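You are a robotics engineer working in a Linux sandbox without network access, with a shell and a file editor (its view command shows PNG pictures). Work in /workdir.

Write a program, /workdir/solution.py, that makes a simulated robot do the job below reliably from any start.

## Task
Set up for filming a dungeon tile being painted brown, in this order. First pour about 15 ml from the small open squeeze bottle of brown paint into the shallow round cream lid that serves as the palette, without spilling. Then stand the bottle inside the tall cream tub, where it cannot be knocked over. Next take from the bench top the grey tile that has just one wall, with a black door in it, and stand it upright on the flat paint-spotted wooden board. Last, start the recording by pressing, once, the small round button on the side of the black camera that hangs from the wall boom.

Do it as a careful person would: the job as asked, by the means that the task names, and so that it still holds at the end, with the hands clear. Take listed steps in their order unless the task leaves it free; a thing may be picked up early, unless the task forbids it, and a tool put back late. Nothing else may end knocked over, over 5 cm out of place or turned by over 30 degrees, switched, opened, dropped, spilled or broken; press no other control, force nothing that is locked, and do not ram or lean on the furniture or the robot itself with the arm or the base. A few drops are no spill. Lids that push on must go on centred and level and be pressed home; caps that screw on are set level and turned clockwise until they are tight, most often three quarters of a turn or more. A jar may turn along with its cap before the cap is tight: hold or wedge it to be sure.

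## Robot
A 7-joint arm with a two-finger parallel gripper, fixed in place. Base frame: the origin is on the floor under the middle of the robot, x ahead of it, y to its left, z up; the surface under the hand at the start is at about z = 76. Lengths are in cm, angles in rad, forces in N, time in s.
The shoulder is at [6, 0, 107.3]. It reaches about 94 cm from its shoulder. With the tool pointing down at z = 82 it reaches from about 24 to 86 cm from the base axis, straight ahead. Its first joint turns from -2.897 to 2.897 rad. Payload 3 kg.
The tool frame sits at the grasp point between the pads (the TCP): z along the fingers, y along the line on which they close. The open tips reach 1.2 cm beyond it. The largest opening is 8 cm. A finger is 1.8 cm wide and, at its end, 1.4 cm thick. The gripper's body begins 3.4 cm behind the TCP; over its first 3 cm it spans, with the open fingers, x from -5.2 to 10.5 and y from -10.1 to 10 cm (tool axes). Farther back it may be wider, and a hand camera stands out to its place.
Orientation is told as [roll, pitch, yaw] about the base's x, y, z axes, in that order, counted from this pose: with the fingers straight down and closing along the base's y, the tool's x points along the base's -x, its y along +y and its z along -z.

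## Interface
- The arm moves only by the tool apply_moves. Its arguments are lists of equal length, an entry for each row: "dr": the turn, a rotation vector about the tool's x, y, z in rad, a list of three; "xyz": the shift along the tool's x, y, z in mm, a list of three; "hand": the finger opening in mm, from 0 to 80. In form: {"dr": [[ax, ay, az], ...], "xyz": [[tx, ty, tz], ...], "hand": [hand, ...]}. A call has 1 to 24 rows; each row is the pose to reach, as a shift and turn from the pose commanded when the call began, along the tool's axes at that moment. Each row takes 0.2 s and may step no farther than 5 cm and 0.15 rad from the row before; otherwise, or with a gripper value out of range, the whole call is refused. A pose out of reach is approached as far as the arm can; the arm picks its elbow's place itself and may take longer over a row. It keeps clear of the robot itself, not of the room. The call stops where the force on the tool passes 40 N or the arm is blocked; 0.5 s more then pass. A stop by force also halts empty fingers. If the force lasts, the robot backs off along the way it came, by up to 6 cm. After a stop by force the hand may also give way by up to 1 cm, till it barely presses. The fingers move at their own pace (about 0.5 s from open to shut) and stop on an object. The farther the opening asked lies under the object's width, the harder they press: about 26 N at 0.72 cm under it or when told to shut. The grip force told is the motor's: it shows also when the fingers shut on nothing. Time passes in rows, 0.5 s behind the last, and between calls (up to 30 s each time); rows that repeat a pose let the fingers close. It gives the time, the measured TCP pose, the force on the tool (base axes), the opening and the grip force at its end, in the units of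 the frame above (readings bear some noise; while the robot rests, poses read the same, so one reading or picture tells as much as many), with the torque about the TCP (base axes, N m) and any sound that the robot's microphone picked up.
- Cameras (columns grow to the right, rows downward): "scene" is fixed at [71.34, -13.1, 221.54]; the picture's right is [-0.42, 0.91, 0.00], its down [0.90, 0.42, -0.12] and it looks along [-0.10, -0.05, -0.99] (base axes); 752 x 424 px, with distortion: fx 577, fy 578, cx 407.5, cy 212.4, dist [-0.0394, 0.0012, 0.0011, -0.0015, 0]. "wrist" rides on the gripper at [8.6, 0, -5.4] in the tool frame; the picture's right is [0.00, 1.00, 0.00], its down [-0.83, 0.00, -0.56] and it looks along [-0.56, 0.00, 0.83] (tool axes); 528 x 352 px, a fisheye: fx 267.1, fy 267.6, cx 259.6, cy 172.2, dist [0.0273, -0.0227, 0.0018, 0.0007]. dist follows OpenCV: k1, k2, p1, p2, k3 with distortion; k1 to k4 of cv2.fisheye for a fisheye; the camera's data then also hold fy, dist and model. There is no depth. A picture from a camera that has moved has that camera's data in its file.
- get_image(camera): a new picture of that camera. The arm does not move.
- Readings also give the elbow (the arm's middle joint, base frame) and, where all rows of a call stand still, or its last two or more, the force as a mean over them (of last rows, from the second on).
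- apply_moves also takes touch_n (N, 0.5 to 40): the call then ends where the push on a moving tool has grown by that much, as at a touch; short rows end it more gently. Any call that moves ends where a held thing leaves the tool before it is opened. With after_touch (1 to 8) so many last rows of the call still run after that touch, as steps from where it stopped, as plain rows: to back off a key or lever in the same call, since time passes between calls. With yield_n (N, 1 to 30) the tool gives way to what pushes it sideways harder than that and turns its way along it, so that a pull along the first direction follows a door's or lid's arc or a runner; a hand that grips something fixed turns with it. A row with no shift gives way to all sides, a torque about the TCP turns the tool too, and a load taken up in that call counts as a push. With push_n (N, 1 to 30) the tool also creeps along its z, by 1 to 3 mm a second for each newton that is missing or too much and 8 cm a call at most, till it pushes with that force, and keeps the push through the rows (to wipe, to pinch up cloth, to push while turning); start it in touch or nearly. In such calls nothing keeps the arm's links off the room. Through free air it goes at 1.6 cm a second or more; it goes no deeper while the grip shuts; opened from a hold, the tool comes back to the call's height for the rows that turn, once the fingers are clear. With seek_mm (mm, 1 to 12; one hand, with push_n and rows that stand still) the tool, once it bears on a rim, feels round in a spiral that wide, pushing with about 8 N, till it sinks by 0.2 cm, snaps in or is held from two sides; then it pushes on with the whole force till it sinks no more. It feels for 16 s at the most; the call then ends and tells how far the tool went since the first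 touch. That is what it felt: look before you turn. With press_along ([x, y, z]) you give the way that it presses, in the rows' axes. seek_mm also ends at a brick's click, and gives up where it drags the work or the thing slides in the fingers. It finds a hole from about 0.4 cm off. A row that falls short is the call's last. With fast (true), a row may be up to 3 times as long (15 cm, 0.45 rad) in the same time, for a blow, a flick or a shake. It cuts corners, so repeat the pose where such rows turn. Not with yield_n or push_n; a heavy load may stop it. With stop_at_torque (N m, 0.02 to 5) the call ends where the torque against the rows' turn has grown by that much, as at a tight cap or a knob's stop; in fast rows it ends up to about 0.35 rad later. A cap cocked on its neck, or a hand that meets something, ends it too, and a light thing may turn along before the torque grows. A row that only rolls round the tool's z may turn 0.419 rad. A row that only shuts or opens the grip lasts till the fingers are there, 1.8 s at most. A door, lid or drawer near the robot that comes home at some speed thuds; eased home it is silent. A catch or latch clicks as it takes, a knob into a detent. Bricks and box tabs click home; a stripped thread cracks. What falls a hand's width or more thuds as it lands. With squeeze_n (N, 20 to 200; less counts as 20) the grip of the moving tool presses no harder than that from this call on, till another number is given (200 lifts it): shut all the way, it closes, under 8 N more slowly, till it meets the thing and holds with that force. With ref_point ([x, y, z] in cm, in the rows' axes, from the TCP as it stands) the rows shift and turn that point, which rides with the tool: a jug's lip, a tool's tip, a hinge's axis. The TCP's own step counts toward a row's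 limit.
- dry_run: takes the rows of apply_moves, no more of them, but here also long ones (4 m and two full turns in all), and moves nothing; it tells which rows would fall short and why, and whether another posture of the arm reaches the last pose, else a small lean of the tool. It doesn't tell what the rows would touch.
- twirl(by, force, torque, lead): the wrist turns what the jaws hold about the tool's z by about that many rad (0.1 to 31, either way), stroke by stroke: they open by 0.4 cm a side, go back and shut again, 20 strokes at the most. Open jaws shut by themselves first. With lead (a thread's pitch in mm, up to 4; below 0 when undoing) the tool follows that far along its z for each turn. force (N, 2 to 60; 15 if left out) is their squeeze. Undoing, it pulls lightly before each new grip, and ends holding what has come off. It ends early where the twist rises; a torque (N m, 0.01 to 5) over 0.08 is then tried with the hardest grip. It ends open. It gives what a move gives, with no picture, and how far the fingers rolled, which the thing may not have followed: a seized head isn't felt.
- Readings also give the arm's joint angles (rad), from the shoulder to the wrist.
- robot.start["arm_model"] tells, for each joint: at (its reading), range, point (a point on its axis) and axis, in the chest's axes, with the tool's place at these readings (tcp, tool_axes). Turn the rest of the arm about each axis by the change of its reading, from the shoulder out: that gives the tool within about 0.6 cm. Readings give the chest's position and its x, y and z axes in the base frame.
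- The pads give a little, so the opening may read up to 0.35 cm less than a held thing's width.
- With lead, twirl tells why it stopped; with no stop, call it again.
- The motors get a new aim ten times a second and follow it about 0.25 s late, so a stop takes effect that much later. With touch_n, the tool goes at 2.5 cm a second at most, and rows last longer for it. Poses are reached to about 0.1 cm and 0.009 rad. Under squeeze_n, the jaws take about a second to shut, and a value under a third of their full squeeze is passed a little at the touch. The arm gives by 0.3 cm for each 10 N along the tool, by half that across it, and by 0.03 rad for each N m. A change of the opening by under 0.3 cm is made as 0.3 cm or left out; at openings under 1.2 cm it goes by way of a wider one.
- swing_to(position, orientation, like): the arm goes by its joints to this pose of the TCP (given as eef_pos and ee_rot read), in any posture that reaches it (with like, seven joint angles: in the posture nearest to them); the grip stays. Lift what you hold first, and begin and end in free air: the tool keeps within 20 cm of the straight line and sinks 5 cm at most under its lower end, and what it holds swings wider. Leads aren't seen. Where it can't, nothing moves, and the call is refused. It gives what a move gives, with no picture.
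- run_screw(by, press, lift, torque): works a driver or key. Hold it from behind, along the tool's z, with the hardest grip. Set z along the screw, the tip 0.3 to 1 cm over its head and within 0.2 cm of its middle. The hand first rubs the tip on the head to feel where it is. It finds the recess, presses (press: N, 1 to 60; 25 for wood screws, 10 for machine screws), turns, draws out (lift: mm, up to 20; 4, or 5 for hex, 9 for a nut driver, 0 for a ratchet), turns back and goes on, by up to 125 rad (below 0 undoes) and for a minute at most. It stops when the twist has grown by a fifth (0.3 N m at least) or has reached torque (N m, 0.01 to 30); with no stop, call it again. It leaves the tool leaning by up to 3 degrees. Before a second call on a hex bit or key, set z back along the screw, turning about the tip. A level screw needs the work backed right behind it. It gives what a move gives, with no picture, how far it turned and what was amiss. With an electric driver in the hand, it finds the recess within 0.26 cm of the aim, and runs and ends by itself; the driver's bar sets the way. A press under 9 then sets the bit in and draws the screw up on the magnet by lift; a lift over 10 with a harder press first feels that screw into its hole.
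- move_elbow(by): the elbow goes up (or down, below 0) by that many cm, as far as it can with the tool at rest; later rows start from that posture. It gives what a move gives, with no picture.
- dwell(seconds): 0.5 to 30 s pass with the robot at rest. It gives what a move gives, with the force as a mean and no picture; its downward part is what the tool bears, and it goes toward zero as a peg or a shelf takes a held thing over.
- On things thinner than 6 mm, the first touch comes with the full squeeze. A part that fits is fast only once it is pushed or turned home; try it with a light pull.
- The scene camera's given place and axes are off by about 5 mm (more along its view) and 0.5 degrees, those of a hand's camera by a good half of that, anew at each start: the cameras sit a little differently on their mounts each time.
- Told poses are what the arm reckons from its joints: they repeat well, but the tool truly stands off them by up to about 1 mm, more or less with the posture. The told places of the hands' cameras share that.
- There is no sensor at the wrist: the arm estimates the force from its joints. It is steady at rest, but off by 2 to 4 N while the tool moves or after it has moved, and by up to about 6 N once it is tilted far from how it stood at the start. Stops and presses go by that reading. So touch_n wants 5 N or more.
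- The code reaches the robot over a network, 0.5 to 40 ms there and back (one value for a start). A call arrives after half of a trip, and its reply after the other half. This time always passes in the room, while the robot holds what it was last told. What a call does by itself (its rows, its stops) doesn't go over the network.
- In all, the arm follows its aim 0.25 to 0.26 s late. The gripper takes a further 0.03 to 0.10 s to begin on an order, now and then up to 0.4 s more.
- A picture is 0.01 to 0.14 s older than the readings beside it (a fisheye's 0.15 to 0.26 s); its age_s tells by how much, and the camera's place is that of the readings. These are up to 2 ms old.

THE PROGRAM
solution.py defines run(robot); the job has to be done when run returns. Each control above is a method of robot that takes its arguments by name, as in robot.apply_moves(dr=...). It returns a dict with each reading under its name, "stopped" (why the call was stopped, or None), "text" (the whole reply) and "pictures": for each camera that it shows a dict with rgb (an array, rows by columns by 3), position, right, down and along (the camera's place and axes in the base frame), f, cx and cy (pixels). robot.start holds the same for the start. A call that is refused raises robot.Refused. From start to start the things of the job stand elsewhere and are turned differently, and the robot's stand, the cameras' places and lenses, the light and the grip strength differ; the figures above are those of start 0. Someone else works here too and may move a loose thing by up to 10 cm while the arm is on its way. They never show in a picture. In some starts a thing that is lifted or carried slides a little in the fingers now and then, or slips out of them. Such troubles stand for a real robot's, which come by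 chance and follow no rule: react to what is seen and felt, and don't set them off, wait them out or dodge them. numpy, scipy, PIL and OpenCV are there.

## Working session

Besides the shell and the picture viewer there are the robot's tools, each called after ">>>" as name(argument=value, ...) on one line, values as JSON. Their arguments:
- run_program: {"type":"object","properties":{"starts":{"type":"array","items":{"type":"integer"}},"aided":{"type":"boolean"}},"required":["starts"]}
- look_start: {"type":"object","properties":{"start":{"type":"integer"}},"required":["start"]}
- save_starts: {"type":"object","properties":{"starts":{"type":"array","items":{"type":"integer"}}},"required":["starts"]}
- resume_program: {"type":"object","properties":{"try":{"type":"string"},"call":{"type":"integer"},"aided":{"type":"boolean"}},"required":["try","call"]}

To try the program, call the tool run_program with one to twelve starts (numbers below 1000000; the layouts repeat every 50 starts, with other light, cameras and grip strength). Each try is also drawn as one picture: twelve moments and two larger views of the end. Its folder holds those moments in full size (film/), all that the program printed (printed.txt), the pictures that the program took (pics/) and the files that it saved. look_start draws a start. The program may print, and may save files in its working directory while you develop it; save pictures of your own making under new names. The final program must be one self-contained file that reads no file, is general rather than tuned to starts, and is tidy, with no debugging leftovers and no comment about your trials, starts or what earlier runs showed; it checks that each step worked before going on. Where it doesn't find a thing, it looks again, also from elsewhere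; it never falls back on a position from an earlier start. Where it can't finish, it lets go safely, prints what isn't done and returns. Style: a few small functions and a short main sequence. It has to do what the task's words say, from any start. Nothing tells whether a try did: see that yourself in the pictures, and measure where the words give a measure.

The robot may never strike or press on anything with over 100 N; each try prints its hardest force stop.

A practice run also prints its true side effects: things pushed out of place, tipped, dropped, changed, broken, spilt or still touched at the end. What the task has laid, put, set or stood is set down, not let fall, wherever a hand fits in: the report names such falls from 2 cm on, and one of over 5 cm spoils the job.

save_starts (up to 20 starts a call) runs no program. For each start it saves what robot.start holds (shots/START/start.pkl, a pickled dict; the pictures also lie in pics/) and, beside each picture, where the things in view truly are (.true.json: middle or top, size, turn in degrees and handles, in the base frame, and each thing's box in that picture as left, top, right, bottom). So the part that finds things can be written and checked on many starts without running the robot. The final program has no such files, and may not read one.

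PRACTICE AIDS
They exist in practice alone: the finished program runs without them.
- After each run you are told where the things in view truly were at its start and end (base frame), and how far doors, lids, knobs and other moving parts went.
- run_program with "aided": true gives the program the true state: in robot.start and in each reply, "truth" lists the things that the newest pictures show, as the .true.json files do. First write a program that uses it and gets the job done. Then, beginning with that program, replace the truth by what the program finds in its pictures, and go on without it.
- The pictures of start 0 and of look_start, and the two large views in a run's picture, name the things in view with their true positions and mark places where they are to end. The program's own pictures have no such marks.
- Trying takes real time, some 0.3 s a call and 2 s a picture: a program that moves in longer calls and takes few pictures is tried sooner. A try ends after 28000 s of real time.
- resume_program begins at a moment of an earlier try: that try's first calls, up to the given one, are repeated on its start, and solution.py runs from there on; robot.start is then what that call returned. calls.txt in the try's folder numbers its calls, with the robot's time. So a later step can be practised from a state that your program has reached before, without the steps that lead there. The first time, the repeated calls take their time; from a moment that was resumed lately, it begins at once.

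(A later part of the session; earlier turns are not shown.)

```bash
cd /workdir; cat src/e_job.py
```

```text
# ---------------------------------------------------------------- taking and setting down

def take(scene, name, grips, costs):
    """Picks a thing up with the best of these grips: (the tool's pose in the thing's frame, the width there)."""
    arm = scene.arm

    def way(grip, _=None):
        tool = scene.pose(name) @ grip
        return [tool @ shift(z=-back) for back in (11, 8, 5, 2.5, 0)] + [shift(z=up) @ tool for up in (2.5, 5)]

    arm.open(8)
    for _ in range(4):
        grip, width = scene.reach(name, way, grips, costs)
        arm.move(way(grip)[2])
        if not scene.confirm(name):
            continue
        poses = way(grip)
        if not arm.move(poses[4], touch_n=10):
            arm.open(0)
            if abs(arm.now["finger_gap"] - width) < 0.45:
                arm.width, arm.grip = arm.now["finger_gap"], grip
                if name == "bottle":
                    arm.first_grip = arm.grip = turn("z", -np.arctan2(grip[1, 2], grip[0, 2])) @ grip
                    arm.first_grip = arm.grip = arm.seen_grip(
                        arm.look(), np.arange(-1.2, 1.3, 0.2), (-0.15, 0.15), np.arange(-0.3, 0.4, 0.1), [0])
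                arm.held = name
                arm.move(poses[-1], step=1.5)
                return
            arm.open(8)
        brief(f"missed {name} {arm.now['finger_gap']}")
        arm.move(poses[0])
        scene.search(name)
    raise Trouble(f"the {name} can't be gripped")


def set_down(scene, goal):
    """Lowers the held thing till it stands at the pose goal, lets go and draws the hand up."""
    arm, name = scene.arm, scene.arm.held
    above, tool = arm.pose, goal @ arm.grip
    near = not arm.move(shift(z=2.5) @ tool, touch_n=6) and arm.at(shift(z=2.5) @ tool)
    down = near and (arm.move(shift(z=-0.3) @ tool, step=0.25, touch_n=5) or arm.at(tool))
    if not down:
        arm.move(above)
        raise Trouble(f"the {name} can't be lowered to its place")
    note("down", arm.now["stopped"], (arm.pose - tool)[:3, 3].round(2), arm.now["force"])
    for wider in (0.6, 2.8):  # the thing settles between the fingers first
        arm.open(min(8.0, arm.width + wider))
    scene.places[name] = np.array([goal[0, 3], goal[1, 3], np.arctan2(goal[1, 0], goal[0, 0])])
    scene.rests[name] = shift(z=goal[2, 3] - BENCH)
    arm.move(shift(z=4) @ tool, step=1)
    arm.move(shift(z=4) @ tool @ shift(z=-7))


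def lowering(goal, grip):
    """The tool's way down to where the held thing has the pose goal, and its way out."""
    tool = goal @ grip
    return [shift(z=z) @ tool for z in (4, 2, 0)] + [shift(z=4) @ tool @ shift(z=-back) for back in (0, 3.5, 7)]


def free_hand(scene):
    """Looks for what has slipped out of the hand, or stands what it holds where it came from."""
    arm, name = scene.arm, scene.arm.held
    if arm.lost():
        scene.places[name][:2] = arm.pose[:2, 3]
        arm.open(8)
        scene.search(name)
    elif name:
        options = [(standing([*scene.places[name][:2], heading]), arm.grip) for heading in HEADINGS]
        set_down(scene, scene.go(lowering, options)[0])


def attempt(step, scene, *arguments, tries=4):
    """Does a step; after a trouble it begins again with the hand free."""
    for count in range(tries):
        try:
            if count:
                free_hand(scene)
            return step(scene, *arguments)
        except (Trouble, scene.arm.robot.Refused) as trouble:
            if count == tries - 1:
                raise
            print(f"Trying again, as {trouble}.")


# ---------------------------------------------------------------- the bottle

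ML_PER_CM, PUDDLE_HEIGHT, FLOOR_ML = 20.0, 0.6, 7.5  # FLOOR_ML just covers the lid's floor
BRIM_ML = 20.5  # a faint edge that high is the lid's own rim
ENOUGH = 12.0  # the thick paint heaps up in the middle: its edge reads this once about 14 ml are in
FIRST_TILT, ML_PER_DEGREE = 86.8, 2.3
TILT_STEPS = (0, 6.5, 9.5, 11), (4, 1.2, 1.2, 0.85)  # at these ml, so many degrees more


def hold_bottle(scene):
    """Takes the bottle just under its shoulder, anew if it has slid far in the fingers."""
    arm = scene.arm
    if arm.held and (np.array(apart(arm.grip, arm.first_grip)) > (0.6, 20 * DEG)).any():
        brief("regrip")
        free_hand(scene)
    if not arm.held:
        grips = [shift(z=7.5) @ leaning(heading, lean * DEG) for lean in (46, 35) for heading in HEADINGS]
        take(scene, "bottle", list(product(grips, [2 * BOTTLE_RADIUS])), np.repeat([0, 2.5], len(HEADINGS)))


def pouring(lid, heading, height, tilt):
    """The pose of the bottle that has its lip over the lid's middle at this tilt."""
    height = max(height, BOTTLE_HEIGHT * np.cos(tilt) + 1.05 * np.sin(tilt) + 2.5)
    return (shift(*lid[:3, 3]) @ turn("z", heading) @ shift(0.9, 0, height) @ turn("y", tilt)
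            @ shift(-MOUTH_RADIUS, 0, -BOTTLE_HEIGHT))


def steepest_fall(view, image, lid, radii, heights):
    """The (radius, height) on this line at which the image falls most on the lid's far side, and by how much."""
    line = np.transpose(np.broadcast_arrays(radii, heights))
    values = view.sample(image, apply(lid, [rings(circle, count=150)[np.r_[-20:21]] for circle in line])).mean(1)
    fall = -np.gradient(gaussian_filter1d(values, 2))
    steps = np.arange(len(line)) - fall.argmax()
    weights = np.maximum(fall - 0.6 * fall.max(), 1e-9) * (abs(steps) < 12)
    return *(weights @ line / weights.sum()), np.ptp(np.interp((-15, 12), steps, values))


def gauge(view, place):
    """How clear the paint's edge is on the lid's far wall, the ml by its height, and the floor's wet share."""
    lid = standing([*place[:2], view.bearing(place)])
    warmth = view.tint[..., 1].copy()
    wet = np.float32((warmth > 0.7) | (view.rgb.min(2) > 200))
    floor = rings((0.5, PUDDLE_HEIGHT), (1.3, PUDDLE_HEIGHT), (1.7, PUDDLE_HEIGHT)) + (0.6, 0, 0)
    rim = steepest_fall(view, view.rgb[..., 0].copy(), lid, LID_RIM + np.linspace(-0.4, 0.4, 33), LID_HEIGHT)[0]
    _, level, clear = steepest_fall(view, warmth, lid @ shift(rim - LID_RIM), LID_BORE, np.linspace(-0.3, 1.6, 96))
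    return clear, ML_PER_CM * (level - LID_FLOOR), view.sample(wet, apply(lid, floor)[None]).mean()


def lid_content(scene, expected):
    """The ml in the lid. The paint's edge is clear only on a lit wall; on a shaded one it reads low."""
    readings = []
    for count in range(3):
        view = scene.inspect("lid")
        clear, amount, wet = gauge(view, scene.places["lid"])
        brief(f"ml {amount:.1f}/{clear * 100:.0f}" + (f"/{wet:.1f}" if wet < 0.9 else ""))
        if clear > 0.57:
            return amount
        readings.append((wet, amount if clear > 0.33 and amount < BRIM_ML else 0))
        if count < 2:
            scene.gaze("lid", (17, 21, 26), view.bearing(scene.places["lid"]))
    wet, amount = np.max(readings, 0)
    return max(amount, expected, FLOOR_ML) if wet > 0.75 else FLOOR_ML * wet


def pour_portion(scene, tilt):
    """Holds the bottle at a tilt over the lid till it stops running; ends with the lid in view beside it."""
    arm = scene.arm

    def way(heading, roll, height, away):
        lid, angles = scene.pose("lid"), (42, 52, 62, 72, 80, tilt)
        poses = [pouring(lid, heading, height, angle * DEG) @ turn("z", roll) @ arm.grip for angle in angles]
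        back = np.r_[-poses[-1][:2, 2] / np.linalg.norm(poses[-1][:2, 2]), 0.4] * away  # out from under the camera
        poses[:3] = [shift(*back * share) @ pose for share, pose in zip((1, 1, 0.5), poses)]
        aside = (np.linalg.inv(poses[0]) @ lid)[1, 3]
        return [poses[0] @ shift(y=aside - np.copysign(7, aside))] + poses[1:]

    hold_bottle(scene)
    options = list(product(HEADINGS, (-0.3, 0.3, -0.6, 0.6, -0.9, 0.9), (4.4, 6.5, 8.5), (0, 10)))
    moves = [apart(arm.pose, way(*option)[0])[1] > 0.1 for option in options]  # the same way pours alike
    option = scene.reach("lid", way, options, np.abs(options) @ (0, 1, 1, 0.3) + 3 * np.array(moves), tries=2)
    note("pour option", np.round(option, 2))
    poses = way(*option)
    try:
        arm.move(*poses[1:-1], swivel=0.08)
        for _ in range(3):
            scene.watch("lid")
            if not scene.passable(way(*option)[-1:], "lid"):
                raise Trouble("the bottle has slid too far in the fingers")
            if apart(arm.pose, way(*option)[-1])[1] > 0.5 * DEG:
                arm.move(way(*option)[-1], swivel=0.05)
            arm.wait(4)
        brief(f"({arm.lean(arm.joints)[0] / DEG:.1f})")
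    finally:
        passed = max(np.argmin([apart(arm.pose, pose)[1] for pose in poses]) - 1, 1)
        for stage in ((4, 3), (2, 1)):
            arm.move(*[poses[min(k, passed)] for k in stage], swivel=0.08, rest=5)
    arm.move(poses[0], step=1.5)


def pour(scene):
    """Tilts the bottle a little farther each time, till the lid holds about 15 ml."""
    tilt, amount = FIRST_TILT, 0.0
    while tilt < 115:
        attempt(pour_portion, scene, tilt)
        amount = attempt(lid_content, scene, amount)
        if amount > ENOUGH:
            print(f"The lid holds {amount:.0f} ml, or a little more.")
            return
        step = np.interp(amount, *TILT_STEPS)
        tilt, amount = tilt + step, amount + 0.6 * step * ML_PER_DEGREE  # a cautious guess at the next reading
    raise Trouble("the lid doesn't fill")


def stow_bottle(scene):
    """Lowers the bottle into the tub as deep as the fingers, which don't fit in, allow."""
    arm = scene.arm

    def goal(heading, short):
        tips = apply(arm.grip, box((-0.9, 0.9), [0], [1.1]))[:, 2].min()
        return standing([*scene.places["tub"][:2], heading]) @ shift(-short, 0, max(TUB_FLOOR, TUB_HEIGHT + 0.5 - tips))

    def way(*option):
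        return [goal(*option) @ shift(x, 0, 8.3) @ arm.grip for x in (-6, 0)] + lowering(goal(*option), arm.grip)

    hold_bottle(scene)
    options = list(product(HEADINGS, (0, 0.8)))
    option = scene.reach("tub", way, options, [3 * short for _, short in options])
    arm.move(way(*option)[1])
    scene.watch("tub")
    arm.move(way(*option)[1])
    set_down(scene, goal(*option))


def stow(scene):
    """Stands the bottle in the tub and makes sure that the tub still stands round it."""
    attempt(stow_bottle, scene)
    scene.inspect("tub")
    if np.linalg.norm((scene.places["tub"] - scene.places["bottle"])[:2]) > 3:
        raise Trouble("the bottle isn't in the tub")


# ---------------------------------------------------------------- the tile

def tile_grips(rest):
    """Grips from above on the top of the wall, by its faces or by its ends; and the widths there."""
    leans = [0] + [side * lean * DEG for lean in (15, 30, 38, 45, 60, 68, 76) for side in (-1, 1)]
    by_ends = shift(0.7, 0, 4.7) if abs(rest[2, 0]) > 0.5 else shift(WALL_MIDDLE, 0, 4.7)
    kinds = [(shift(WALL_MIDDLE, 0, 4.8), np.pi / 2, WALL_THICKNESS), (by_ends, 0, TILE_WIDTH)]
    grips = [(point @ leaning(heading + side, lean), width)
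             for point, heading, width in kinds for side in (0, np.pi) for lean in leans]
    return [(grip, width) for grip, width in grips if (rest @ grip)[2, 2] < -0.45]


def move_tile(scene):
    arm = scene.arm

    def goal(heading):
        return scene.pose("board") @ turn("z", heading) @ shift(z=BOARD_HEIGHT)

    def way(heading, grip):
        return lowering(goal(heading), grip)

    grips = tile_grips(scene.rests["tile"])
    scene.avoid("board")
    choices = np.array([len(arm.plan([way(heading, grip) for heading in HEADINGS], need=0)) for grip, _ in grips])
    costs = np.array([1.5 * np.arccos(-grip[2, 2]) + 0.5 * width for grip, width in grips]) + 3 * (choices < 6)
    useful = np.flatnonzero(choices >= min(1, choices.max()))
    take(scene, "tile", [grips[k] for k in useful], costs[useful])
    heading, _ = scene.reach("board", way, list(product(HEADINGS, [arm.grip])))
    set_down(scene, goal(heading))
    scene.inspect("tile")
    scene.inspect("board")
    if scene.rests["tile"][2, 2] < 0.9 or not scene.over_board("tile", 3):
        raise Trouble("the tile doesn't stand on the board")


# ---------------------------------------------------------------- the button

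CLEAR_RING = 0.72
SWIVELS = [CAMERA_AXLE @ turn("y", -angle * DEG) @ np.linalg.inv(CAMERA_AXLE) for angle in (0, 14, 26)]


def brightest(views, poses, middle, bright, dark, costs=0.0):
    """The one of these poses of the camera at which a circle about middle is brighter than others."""
    total = 0
    for view in views:
        light = [view.sample(view.light, (apply(turn("y", np.pi / 2), rings((radius, 0), count=20)) + middle)
                             @ poses[:, :3, :3].swapaxes(1, 2) + poses[:, None, :3, 3])
                 for radius in (bright, *dark)]
        total += np.tanh(3 * (light[0] - np.max(light[1:], 0))).mean(1) / len(views)
    return poses[np.argmax(total - costs)], total[np.argmax(total - costs)]


def find_button(views, camera, swivel):
    """The holder's pose near this one by the button's bright ring and the knob's cap, and how clear the ring is."""
    for reach, count, pull in ((2.5, 41, 0.03), (0.15, 7, 0)):
        line = np.linspace(-reach, reach, count)
        steps = box(line, line, line[abs(line) < 0.3])
        body, ring = brightest(views, np.array([camera @ shift(*step) for step in steps]) @ swivel, BUTTON,
                               0.47, (0.2, 0.8), pull * (steps ** 2).sum(1))
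        camera = body @ np.linalg.inv(swivel)
    angles, button = np.arange(-15, 16) * DEG, apply(swivel, BUTTON)
    poses = np.array([camera @ shift(*button) @ turn("z", angle) @ shift(*-button) for angle in angles])
    return brightest(views, poses, KNOB, 0.15, (0.5,), 3 * angles ** 2)[0], ring


def presses(eye):
    """Tool poses in the camera's frame that put a corner of the shut fingers on the button, and their costs."""
    fingers = solid([box((-0.9, 0.9), (-1.42, 1.42), (-0.5, 1.15)),
                     np.r_[box((-0.9, 0.9), (-1.5, 1.5), [-0.5]), box((-0.9, 0.9), (-2.7, 2.7), [-2.1])]], 8)
    tools, costs = [], []
    for heading, dip, spin in product((-16, -8, 0, 15, 30), (-30, -15, 0, 15, 30, 45), range(0, 360, 15)):
        tool = leaning(heading * DEG, (90 - dip) * DEG) @ turn("z", spin * DEG)
        corners = apply(tool, box((-0.8, 0.8), (-1.3, 1.3), [1.15]))
        second, lead = corners[np.argsort(corners[:, 0])[-2:]]
        tool = shift(*(BUTTON - lead)) @ tool
        beside = apply(tool, fingers) - KNOB
        room = np.linalg.norm(beside[beside[:, 0] > -0.4, 1:], axis=1).min() - KNOB_RADIUS
        sight = BUTTON - apply(tool @ shift(z=-6), eye)
        square, past_knob, _ = sight / np.linalg.norm(sight)
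        if room > 0.3 and lead[0] - second[0] > 0.15 and square > 0.6 and past_knob > 0:
            tools.append(tool)
            costs.append(-6 * room - 6 * square)
    return tools, np.array(costs)


def press_button(scene):
    """Finds the button in two looks and presses it in one stroke."""
    arm = scene.arm
    arm.open(0)
    tools, costs = presses(arm.eye)

    def way(camera, tool):
        return [camera @ tool @ shift(0, -3, -8), camera @ tool @ shift(0, 2, -5), camera @ shift(-3) @ tool]

    camera = scene.pose("camera")
    _, tool = scene.go(way, list(product([camera], tools)), costs + RANDOM.random(len(costs)), need=0.3)
    views = [scene.look()]
    arm.move(way(find_button(views, camera, SWIVELS[0])[0], tool)[1], touch_n=12)
    views.append(scene.look())
    for swivel in SWIVELS:
        holder, clear = find_button(views, camera, swivel)
        if clear > CLEAR_RING:
            break
    brief(f"button {apply(holder @ swivel, BUTTON).round(2)} yaw {np.arctan2(holder[1, 0], holder[0, 0]) / DEG:.0f} q {clear:.2f} swivel {apart(swivel, np.eye(4))[1] / DEG:.0f}")
    body, back = holder @ swivel, [arm.pose, way(holder, tool)[0]]
    if clear <= CLEAR_RING:
        scene.places["camera"] = fit("camera", views + [scene.look("scene")], scene.places["camera"], any_yaw=False)[0]
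    elif not arm.move(way(body, tool)[2], touch_n=12):
        scene.places["camera"] = np.array([*holder[:2, 3], np.arctan2(holder[1, 0], holder[0, 0])])
        arm.move(body @ shift(1.0) @ tool, step=0.2, touch_n=10)
        brief(f"depth {(np.linalg.inv(body) @ arm.pose - tool)[:3, 3].round(2)} {arm.now.get('heard')}")
        arm.move(way(body, tool)[2])
    arm.move(*back)


def start_recording(scene):
    """Presses the button; tries again only if it hasn't clicked."""
    before = scene.arm.clicks
    for _ in range(4):
        try:
            press_button(scene)
        except Trouble as trouble:
            print("At the button:", trouble)
        if scene.arm.clicks > before:
            return
    raise Trouble("the button doesn't click")


# ---------------------------------------------------------------- the job

STEPS = [("find the things", Scene.survey),
         ("pour the paint", pour),
         ("stand the bottle in the tub", stow),
         ("stand the tile on the board", lambda scene: attempt(move_tile, scene)),
         ("start the recording", start_recording)]


def let_go(arm):
    """Rights the held thing where it is, lowers it till it touches and opens the hand."""
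    thing = arm.pose @ np.linalg.inv(arm.grip)
    tool = standing([*thing[:2, 3], np.arctan2(-thing[0, 1], thing[1, 1])]) @ arm.grip
    if not arm.move(shift(z=arm.pose[2, 3] - tool[2, 3]) @ tool, touch_n=6):
        arm.move(tool, step=1, touch_n=6)
    arm.open(8)
    arm.move(arm.pose @ shift(z=-7), touch_n=10)


def withdraw(scene):
    """Stands what is still held back on the bench and folds the arm."""
    arm = scene.arm
    try:
        free_hand(scene)
    except Trouble:
        if arm.held and not arm.lost():
            let_go(arm)
    arm.travel(FOLDED + [np.clip(arm.joints[0], -1.5, 1.5), 0, 0, 0, 0, 0, 0])


def run(robot):
    scene = Scene(Arm(robot))
    for number, (_, step) in enumerate(STEPS):
        try:
            step(scene)
        except (Trouble, robot.Refused) as trouble:
            print(f"Stopped, as {trouble}. Not done:", "; ".join(task for task, _ in STEPS[number:]))
            break
    try:
        withdraw(scene)
    except (Trouble, robot.Refused) as trouble:
        print("The arm stays where it is, as", trouble)
```

>>> run_program(starts=[401227,512377,630034,718262,820049,177527])

```text
start 401227: the program ran to its end; ended at 565 s after 279 calls; force stops 0; side effects: none; picture: runs/095_start401227/film.png
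truly, at the start (base frame, cm): earth stone paint bottle middle [41.2, 78.4, 81.1], turned -116.0 degrees; palette lid middle [56.5, 43.6, 76.9], turned 168.0 degrees; cream mixing tub middle [30.5, 80.5, 80.0], turned -136.0 degrees; single doorway tile middle [5.4, 75.9, 78.9], turned 19.0 degrees; drying board middle [26.1, 54.0, 76.3], turned 137.0 degrees; overhead camera middle [34.4, 42.9, 102.7], turned to -35.0 degrees (shut -35.0, open 35.0); coiled steel cable middle [58.2, -1.2, 105.7]; crumpled grey mailer bag middle [74.9, 3.9, 107.4], its own corners [[65.0, 5.9, 105.8], [74.3, -5.6, 106.2], [84.6, 2.3, 105.6], [75.2, 13.8, 106.2]], 70% lying open; castle grey paint bottle cap middle [59.4, 31.8, 87.5], turned -105.0 degrees; spare switch box middle [69.3, -6.4, 106.8], turned -45.0 degrees
truly, at the end (base frame, cm): earth stone paint bottle middle [30.3, 80.6, 81.5], turned -55.0 degrees; palette lid middle [56.5, 43.6, 76.9], turned 168.0 degrees; cream mixing tub middle [30.5, 80.5, 80.0], turned -136.0 degrees; single doorway tile middle [26.1, 53.6, 79.5], turned -13.0 degrees; drying board middle [26.1, 54.0, 76.3], turned 137.0 degrees; overhead camera middle [34.4, 42.9, 102.7], turned to -35.0 degrees (shut -35.0, open 35.0)
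truly, parts that move: overhead camera turns from -35 (shut) to 35 (open) degrees: -35 at the start, -35 to -35 on the way, -35 at the end; spare toggle switch turns from -20 (shut) to 20 (open) degrees: -20 at the start, -20 to -20 on the way, -20 at the end; camera boom turns from -12 (shut) to 75 (open) degrees: -12 at the start, -12 to -12 on the way, -12 at the end; tripod camera shutter key slides from 0 (shut) to 2 (open) mm: -0 at the start, -0 to -0 on the way, -0 at the end; tripod camera record key slides from 0 (shut) to 2 (open) mm: -0 at the start, -0 to -0 on the way, -0 at the end; overhead camera record key slides from 0 (shut) to 2 (open) mm: -0 at the start, -0 to 1.3 on the way, -0 at the end
The lid holds 17 ml, or a little more.

start 512377: the program ran to its end; ended at 339 s after 203 calls; force stops 0; side effects: spilled 14 ml or g; fine brush was pushed out of place; something was spilt; picture: runs/095_start512377/film.png
truly, at the start (base frame, cm): earth stone paint bottle middle [41.2, 78.4, 81.1], turned -116.0 degrees; palette lid middle [56.5, 43.6, 76.9], turned 168.0 degrees; cream mixing tub middle [30.5, 80.5, 80.0], turned -136.0 degrees; single doorway tile middle [5.4, 75.9, 78.9], turned 19.0 degrees; drying board middle [26.1, 54.0, 76.3], turned 137.0 degrees; overhead camera middle [34.4, 42.9, 102.7], turned to -35.0 degrees (shut -35.0, open 35.0); camera boom middle [55.1, 61.0, 142.0], turned to -12.0 degrees (shut -12.0, open 75.0)
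truly, at the end (base frame, cm): earth stone paint bottle middle [39.2, 32.5, 77.5], turned 76.0 degrees; palette lid middle [56.5, 43.6, 76.9], turned 168.0 degrees; cream mixing tub middle [30.5, 80.5, 80.0], turned -136.0 degrees; single doorway tile middle [5.4, 75.9, 78.9], turned 19.0 degrees; drying board middle [26.1, 54.0, 76.3], turned 137.0 degrees; coiled steel cable middle [58.2, -1.2, 105.7]; overhead camera middle [34.4, 42.9, 102.7], turned to -35.0 degrees (shut -35.0, open 35.0); spare toggle switch middle [68.1, -4.7, 109.3], turned to -20.0 degrees (shut -20.0, open 20.0); spare switch box middle [69.3, -6.4, 106.8], turned -45.0 degrees; crumpled grey mailer bag middle [74.9, 3.9, 107.4], its own corners [[65.0, 5.9, 105.8], [74.3, -5.6, 106.2], [84.6, 2.3, 105.6], [75.2, 13.8, 106.2]], 70% lying open
truly, parts that move: overhead camera turns from -35 (shut) to 35 (open) degrees: -35 at the start, -35 to -35 on the way, -35 at the end; camera boom turns from -12 (shut) to 75 (open) degrees: -12 at the start, -12 to -12 on the way, -12 at the end; spare toggle switch turns from -20 (shut) to 20 (open) degrees: -20 at the start, -20 to -20 on the way, -20 at the end; tripod camera shutter key slides from 0 (shut) to 2 (open) mm: -0 at the start, -0 to -0 on the way, -0 at the end; tripod camera record key slides from 0 (shut) to 2 (open) mm: -0 at the start, -0 to -0 on the way, -0 at the end
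Trying again, as the bottle slipped out of the fingers.
Trying again, as the bottle isn't to be found.
Trying again, as the bottle isn't to be found.
Stopped, as the bottle isn't to be found. Not done: pour the paint; stand the bottle in the tub; stand the tile on the board; start the recording

start 630034: the program ran to its end; ended at 564 s after 213 calls; force stops 0; side effects: none; picture: runs/095_start630034/film.png
truly, at the start (base frame, cm): earth stone paint bottle middle [25.8, 42.1, 81.1], turned 85.0 degrees; palette lid middle [57.9, 45.3, 76.9], turned -19.0 degrees; cream mixing tub middle [31.4, 86.9, 80.0], turned 46.0 degrees; single doorway tile middle [5.8, 75.2, 78.9], turned 28.0 degrees; drying board middle [7.8, 50.2, 76.3], turned 165.0 degrees; overhead camera middle [34.4, 42.9, 102.7], turned to -35.0 degrees (shut -35.0, open 35.0); coiled steel cable middle [58.2, -1.2, 105.7]; castle grey paint bottle cap middle [59.4, 31.8, 87.5], turned -105.0 degrees; used paper towel middle [37.9, 22.3, 76.4], its own corners [[41.6, 31.6, 76.9], [28.1, 21.7, 76.0], [34.2, 12.9, 76.4], [47.6, 22.8, 76.3]], 100% lying open; camera boom middle [55.0, 61.0, 142.0], turned to -12.0 degrees (shut -12.0, open 75.0); corner doorway tile middle [42.9, 44.1, 78.9], turned -155.0 degrees
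truly, at the end (base frame, cm): earth stone paint bottle middle [31.6, 86.6, 81.5], turned -141.0 degrees; palette lid middle [57.9, 45.3, 76.9], turned -19.0 degrees; cream mixing tub middle [31.4, 86.9, 80.0], turned 46.0 degrees; single doorway tile middle [7.8, 50.1, 79.5], turned 15.0 degrees; drying board middle [7.8, 50.2, 76.3], turned 165.0 degrees; overhead camera middle [34.4, 42.9, 102.7], turned to -35.0 degrees (shut -35.0, open 35.0)
truly, parts that move: overhead camera turns from -35 (shut) to 35 (open) degrees: -35 at the start, -35 to -35 on the way, -35 at the end; camera boom turns from -12 (shut) to 75 (open) degrees: -12 at the start, -12 to -12 on the way, -12 at the end; spare toggle switch turns from -20 (shut) to 20 (open) degrees: -20 at the start, -20 to -20 on the way, -20 at the end; tripod camera record key slides from 0 (shut) to 2 (open) mm: -0 at the start, -0 to -0 on the way, -0 at the end; tripod camera shutter key slides from 0 (shut) to 2 (open) mm: -0 at the start, -0 to -0 on the way, -0 at the end; near unit first drawer slides from 0 (shut) to 110 (open) mm: 0 at the start, 0 to 0 on the way, 0 at the end; overhead camera record key slides from 0 (shut) to 2 (open) mm: -0 at the start, -0 to 1.4 on the way, -0 at the end
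Trying again, as no clear way for the arm.
The lid holds 15 ml, or a little more.

start 718262: the program ran to its end; ended at 453 s after 227 calls; force stops 0; side effects: none; picture: runs/095_start718262/film.png
truly, at the start (base frame, cm): earth stone paint bottle middle [63.3, -6.6, 81.1], turned 60.0 degrees; palette lid middle [70.7, -34.6, 76.9], turned -130.0 degrees; cream mixing tub middle [91.9, 2.3, 80.0], turned -94.0 degrees; single doorway tile middle [61.6, 25.5, 78.9], turned -124.0 degrees; drying board middle [42.3, 7.2, 76.3], turned -173.0 degrees; overhead camera middle [54.6, -24.0, 102.7], turned to -35.0 degrees (shut -35.0, open 35.0)
truly, at the end (base frame, cm): earth stone paint bottle middle [91.7, 2.4, 81.5], turned 108.0 degrees; palette lid middle [70.7, -34.6, 76.9], turned -130.0 degrees; cream mixing tub middle [91.9, 2.3, 80.0], turned -94.0 degrees; single doorway tile middle [42.4, 7.6, 79.5], turned -98.0 degrees; drying board middle [42.3, 7.2, 76.3], turned -173.0 degrees; overhead camera record key middle [56.3, -21.1, 103.5], slid to -0.0 (shut 0.0, open 0.2); overhead camera middle [54.6, -24.0, 102.7], turned to -34.9 degrees (shut -35.0, open 35.0)
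truly, parts that move: overhead camera turns from -35 (shut) to 35 (open) degrees: -35 at the start, -35 to -34.9 on the way, -34.9 at the end; overhead camera record key slides from 0 (shut) to 2 (open) mm: -0 at the start, -0 to 1.4 on the way, -0 at the end; camera boom turns from -12 (shut) to 75 (open) degrees: -12 at the start, -12 to -12 on the way, -12 at the end; centre unit first drawer slides from 0 (shut) to 110 (open) mm: -0 at the start, -0 to -0 on the way, -0 at the end; centre unit second drawer slides from 0 (shut) to 110 (open) mm: 0 at the start, 0 to 0 on the way, 0 at the end; centre unit third drawer slides from 0 (shut) to 110 (open) mm: 0 at the start, 0 to 0 on the way, 0 at the end; tripod camera record key slides from 0 (shut) to 2 (open) mm: -0 at the start, -0 to -0 on the way, -0 at the end; centre unit fourth drawer slides from 0 (shut) to 110 (open) mm: 0 at the start, 0 to 0 on the way, 0 at the end
The lid holds 12 ml, or a little more.

start 820049: the program ran to its end; ended at 415 s after 205 calls; force stops 0; side effects: none; picture: runs/095_start820049/film.png
truly, at the start (base frame, cm): earth stone paint bottle middle [73.3, 41.0, 81.1], turned 66.0 degrees; palette lid middle [69.6, -5.4, 76.9], turned -103.0 degrees; cream mixing tub middle [83.6, 40.6, 80.0], turned -108.0 degrees; single doorway tile middle [69.0, 28.4, 78.9], turned 0.0 degrees; drying board middle [48.4, 19.6, 76.3], turned 84.0 degrees; overhead camera record key middle [56.3, 8.9, 103.5], slid to -0.0 (shut 0.0, open 0.2)
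truly, at the end (base frame, cm): earth stone paint bottle middle [83.6, 40.2, 81.5], turned 126.0 degrees; palette lid middle [69.6, -5.4, 76.9], turned -103.0 degrees; cream mixing tub middle [83.6, 40.6, 80.0], turned -108.0 degrees; single doorway tile middle [48.6, 19.6, 79.5], turned 22.0 degrees; drying board middle [48.4, 19.6, 76.3], turned 84.0 degrees; overhead camera middle [54.6, 6.0, 102.7], turned to -35.0 degrees (shut -35.0, open 35.0)
truly, parts that move: overhead camera record key slides from 0 (shut) to 2 (open) mm: -0 at the start, -0 to 1.3 on the way, -0 at the end; overhead camera turns from -35 (shut) to 35 (open) degrees: -35 at the start, -35 to -35 on the way, -35 at the end; spare toggle switch turns from -20 (shut) to 20 (open) degrees: -20 at the start, -20 to -20 on the way, -20 at the end; camera boom turns from -12 (shut) to 75 (open) degrees: -12 at the start, -12 to -12 on the way, -12 at the end; tripod camera shutter key slides from 0 (shut) to 2 (open) mm: -0 at the start, -0 to -0 on the way, -0 at the end; tripod camera record key slides from 0 (shut) to 2 (open) mm: -0 at the start, -0 to -0 on the way, -0 at the end; near unit first drawer slides from 0 (shut) to 110 (open) mm: 0 at the start, 0 to 0 on the way, 0 at the end
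The lid holds 13 ml, or a little more.

start 177527: the program ran to its end; ended at 336 s after 163 calls; force stops 0; side effects: towel sheets is still touched; picture: runs/095_start177527/film.png
truly, at the start (base frame, cm): earth stone paint bottle middle [41.2, 78.4, 81.1], turned -116.0 degrees; palette lid middle [56.5, 43.6, 76.9], turned 168.0 degrees; cream mixing tub middle [30.5, 80.5, 80.0], turned -136.0 degrees; single doorway tile middle [5.4, 75.9, 78.9], turned 19.0 degrees; drying board middle [26.1, 54.0, 76.3], turned 137.0 degrees; overhead camera middle [34.4, 42.9, 102.7], turned to -35.0 degrees (shut -35.0, open 35.0)
truly, at the end (base frame, cm): earth stone paint bottle middle [62.8, 47.6, 81.1], turned 77.0 degrees; palette lid middle [56.5, 43.6, 76.9], turned 168.0 degrees; cream mixing tub middle [30.5, 80.5, 80.0], turned -136.0 degrees; single doorway tile middle [5.4, 75.9, 78.9], turned 19.0 degrees; drying board middle [26.1, 54.0, 76.3], turned 137.0 degrees; paper towel on the roll middle [74.5, 43.8, 91.2], its own corners [[79.5, 38.6, 77.0], [83.1, 40.1, 104.2], [77.0, 52.5, 104.5], [74.8, 51.5, 77.1]], 9% lying open; paper towel roll middle [78.0, 45.9, 90.5], turned -45.0 degrees; castle grey paint bottle cap middle [59.4, 31.8, 87.5], turned -105.0 degrees; paper towel on the roll middle [81.6, 46.5, 90.4], its own corners [[74.9, 51.6, 77.1], [77.0, 52.5, 104.5], [78.8, 39.8, 104.3], [77.3, 39.1, 76.9]], 6% lying open; castle grey paint bottle middle [59.4, 31.8, 81.2], turned -105.0 degrees; rinse water cup middle [49.9, 59.0, 81.0], turned -45.0 degrees; tripod camera record key middle [74.2, 28.5, 89.1], slid to -0.0 (shut 0.0, open 0.2); long liner brush middle [74.6, 33.9, 76.3], turned 127.0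 degrees; tripod camera shutter key middle [71.2, 26.4, 89.1], slid to -0.0 (shut 0.0, open 0.2); tripod camera middle [71.7, 27.4, 82.5], turned -45.0 degrees; corner doorway tile middle [42.8, 44.0, 78.9], turned -155.0 degrees
truly, parts that move: overhead camera turns from -35 (shut) to 35 (open) degrees: -35 at the start, -35 to -35 on the way, -35 at the end; spare toggle switch turns from -20 (shut) to 20 (open) degrees: -20 at the start, -20 to -20 on the way, -20 at the end; camera boom turns from -12 (shut) to 75 (open) degrees: -12 at the start, -12 to -12 on the way, -12 at the end; tripod camera shutter key slides from 0 (shut) to 2 (open) mm: -0 at the start, -0 to -0 on the way, -0 at the end; tripod camera record key slides from 0 (shut) to 2 (open) mm: -0 at the start, -0 to -0 on the way, -0 at the end; wing unit fourth drawer slides from 0 (shut) to 110 (open) mm: 0 at the start, 0 to 0 on the way, 0 at the end
Trying again, as the bottle has slid too far in the fingers.
Trying again, as no clear way for the arm.
Trying again, as no clear way for the arm.
Stopped, as no clear way for the arm. Not done: pour the paint; stand the bottle in the tub; stand the tile on the board; start the recording
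```

View /workdir/runs/095_start512377/film.png

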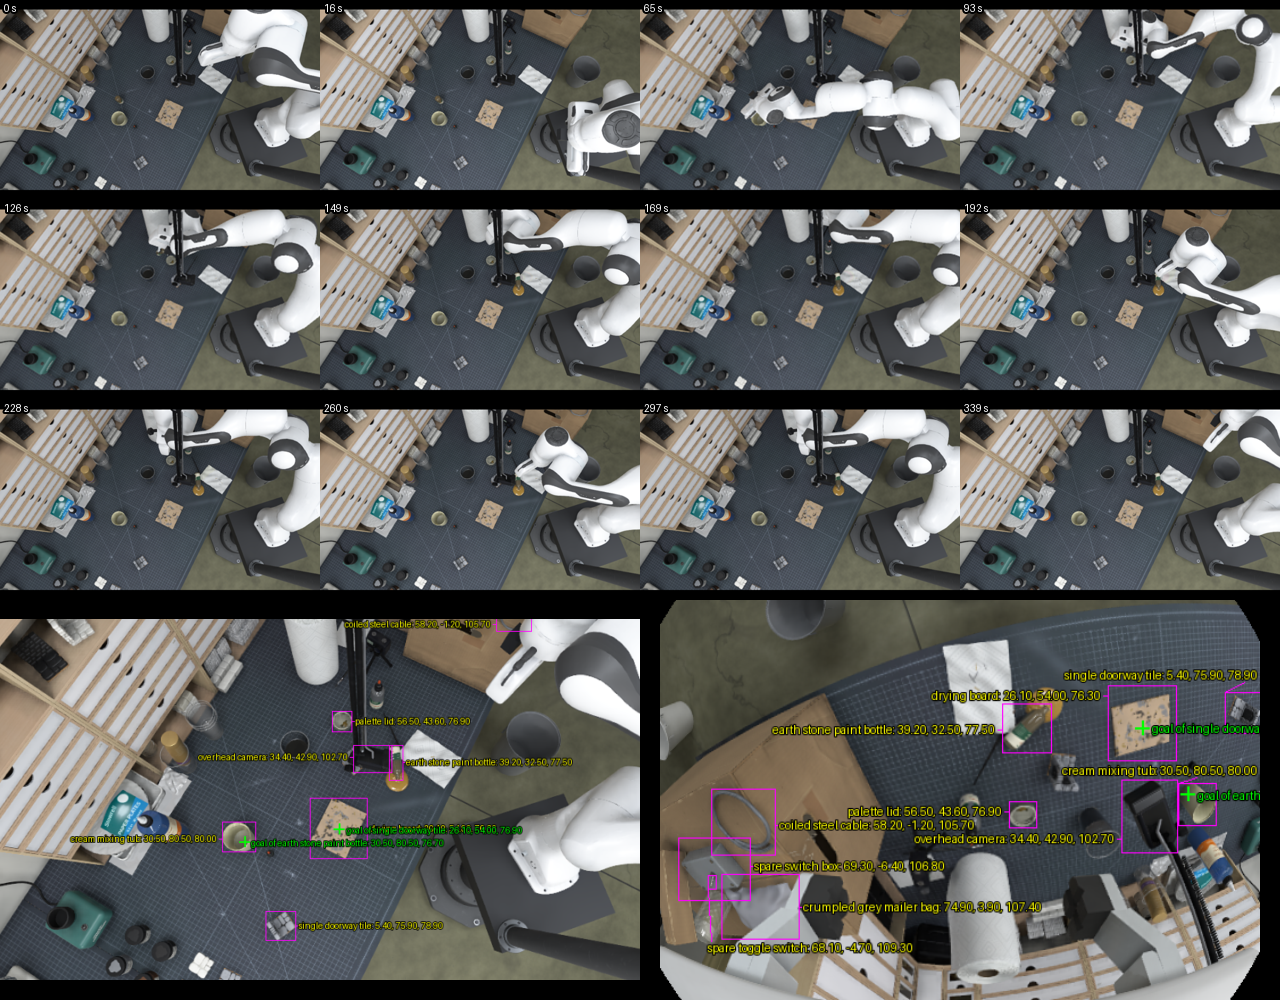

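View /workdir/runs/095_start177527/film.png

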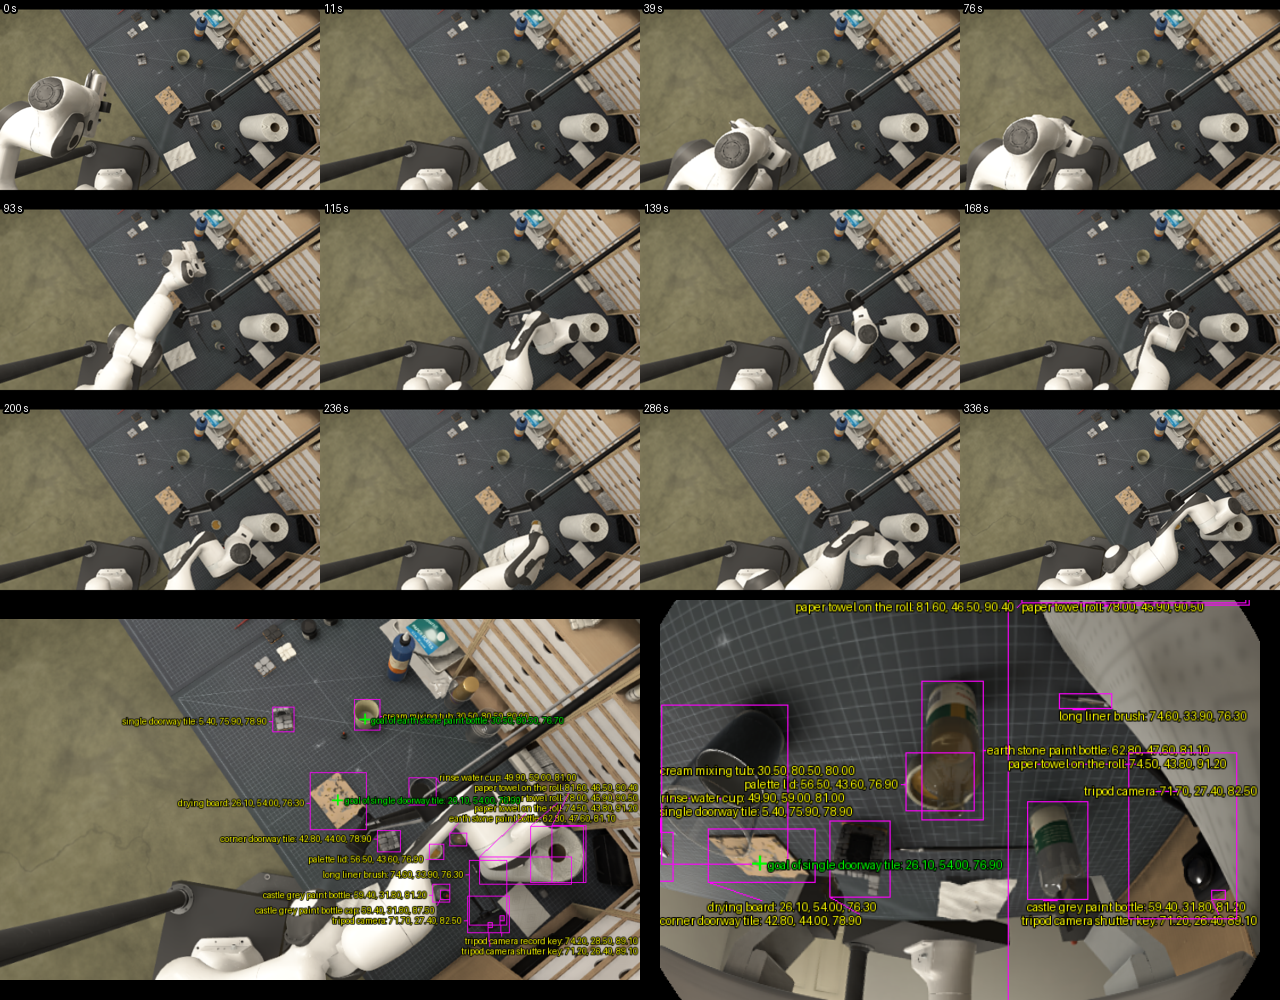

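```bash
cd /workdir; cat runs/095_start512377/calls.txt | cut -c1-170 | sed -n 1,205p
```

```text
1 1.9 s swing_to
2 3.3 s swing_to
3 4.3 s dwell
4 4.4 s get_image
5 4.5 s get_image
6 10.2 s swing_to
7 11.2 s dwell
8 11.2 s get_image
9 11.3 s get_image
10 13.4 s swing_to
11 15.1 s swing_to
12 16.1 s dwell
13 16.2 s get_image
14 16.3 s get_image
15 47.6 s apply_moves
16 49.9 s swing_to
17 51.5 s swing_to
18 53.1 s swing_to
19 54.2 s dwell
20 54.2 s get_image
21 56.3 s apply_moves
22 56.3 s get_image
23 59.8 s apply_moves
24 63.3 s apply_moves
25 63.4 s get_image
26 65.2 s apply_moves
27 74.3 s swing_to
28 76.0 s swing_to
29 77.4 s swing_to
30 79.0 s swing_to
31 80.2 s swing_to
32 82.1 s swing_to
33 83.4 s swing_to
34 85.0 s swing_to
35 86.6 s swing_to
36 88.5 s swing_to
37 90.1 s swing_to
38 91.6 s swing_to
39 93.0 s swing_to
40 94.0 s dwell
41 94.0 s get_image
42 100.2 s swing_to
43 102.1 s swing_to
44 103.8 s swing_to
45 106.2 s swing_to
46 107.2 s dwell
47 107.3 s get_image
48 110.9 s swing_to
49 112.2 s swing_to
50 113.7 s swing_to
51 114.8 s swing_to
52 115.9 s swing_to
53 116.9 s dwell
54 117.0 s get_image
55 125.9 s swing_to
56 127.1 s swing_to
57 128.6 s swing_to
58 130.2 s swing_to
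59 131.8 s swing_to
60 133.6 s apply_moves
61 135.8 s swing_to
62 137.0 s swing_to
63 138.3 s swing_to
64 139.5 s swing_to
65 140.5 s dwell
66 140.6 s get_image
67 140.9 s get_image
68 144.2 s swing_to
69 145.8 s swing_to
70 147.3 s swing_to
71 148.4 s dwell
72 148.4 s get_image
73 148.8 s get_image
74 152.5 s swing_to
75 154.0 s swing_to
76 155.6 s swing_to
77 157.2 s swing_to
78 158.5 s swing_to
79 159.5 s dwell
80 159.5 s get_image
81 159.9 s get_image
82 163.2 s swing_to
83 164.6 s swing_to
84 166.1 s swing_to
85 167.5 s swing_to
86 168.5 s dwell
87 168.6 s get_image
88 168.9 s get_image
89 173.1 s swing_to
90 174.4 s swing_to
91 176.4 s swing_to
92 177.4 s dwell
93 177.5 s get_image
94 177.9 s get_image
95 182.9 s swing_to
96 184.2 s swing_to
97 185.8 s swing_to
98 187.4 s swing_to
99 189.1 s swing_to
100 190.8 s swing_to
101 191.8 s dwell
102 191.9 s get_image
103 192.2 s get_image
104 196.9 s apply_moves
105 199.7 s swing_to
106 201.3 s swing_to
107 202.9 s swing_to
108 203.9 s dwell
109 204.0 s get_image
110 206.8 s swing_to
111 208.4 s swing_to
112 210.1 s swing_to
113 211.1 s dwell
114 211.1 s get_image
115 211.5 s get_image
116 214.2 s swing_to
117 215.8 s swing_to
118 217.3 s swing_to
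119 218.3 s dwell
120 218.4 s get_image
121 218.7 s get_image
122 222.7 s swing_to
123 223.9 s swing_to
124 225.2 s swing_to
125 226.3 s swing_to
126 227.3 s dwell
127 227.4 s get_image
128 227.7 s get_image
129 231.5 s swing_to
130 232.5 s swing_to
131 233.9 s swing_to
132 235.3 s swing_to
133 236.7 s swing_to
134 238.2 s swing_to
135 239.7 s swing_to
136 240.7 s dwell
137 240.8 s get_image
138 241.1 s get_image
139 244.5 s swing_to
140 246.1 s swing_to
141 247.7 s swing_to
142 248.7 s dwell
143 248.7 s get_image
144 249.1 s get_image
145 253.9 s swing_to
146 255.5 s swing_to
147 257.1 s swing_to
148 258.6 s swing_to
149 259.6 s dwell
150 259.7 s get_image
151 260.0 s get_image
152 264.1 s apply_moves
153 266.1 s swing_to
154 267.6 s swing_to
155 269.1 s swing_to
156 270.6 s swing_to
157 271.6 s dwell
158 271.7 s get_image
159 274.2 s swing_to
160 275.7 s swing_to
161 277.1 s swing_to
162 278.1 s dwell
163 278.2 s get_image
164 278.5 s get_image
165 281.6 s swing_to
166 283.1 s swing_to
167 284.6 s swing_to
168 286.1 s swing_to
169 287.1 s dwell
170 287.1 s get_image
171 287.5 s get_image
172 291.4 s swing_to
173 293.6 s swing_to
174 295.1 s swing_to
175 296.1 s dwell
176 296.2 s get_image
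177 296.6 s get_image
178 300.9 s swing_to
179 302.5 s swing_to
180 304.1 s swing_to
181 305.7 s swing_to
182 307.2 s swing_to
183 308.9 s swing_to
184 309.9 s dwell
185 309.9 s get_image
186 310.2 s get_image
187 314.4 s swing_to
188 316.0 s swing_to
189 317.7 s swing_to
190 318.7 s dwell
191 318.8 s get_image
192 319.2 s get_image
193 324.4 s swing_to
194 325.9 s swing_to
195 327.3 s swing_to
196 328.6 s swing_to
197 330.3 s swing_to
198 332.0 s swing_to
199 333.0 s dwell
200 333.0 s get_image
201 333.4 s get_image
202 337.9 s swing_to
203 339.0 s dwell
```

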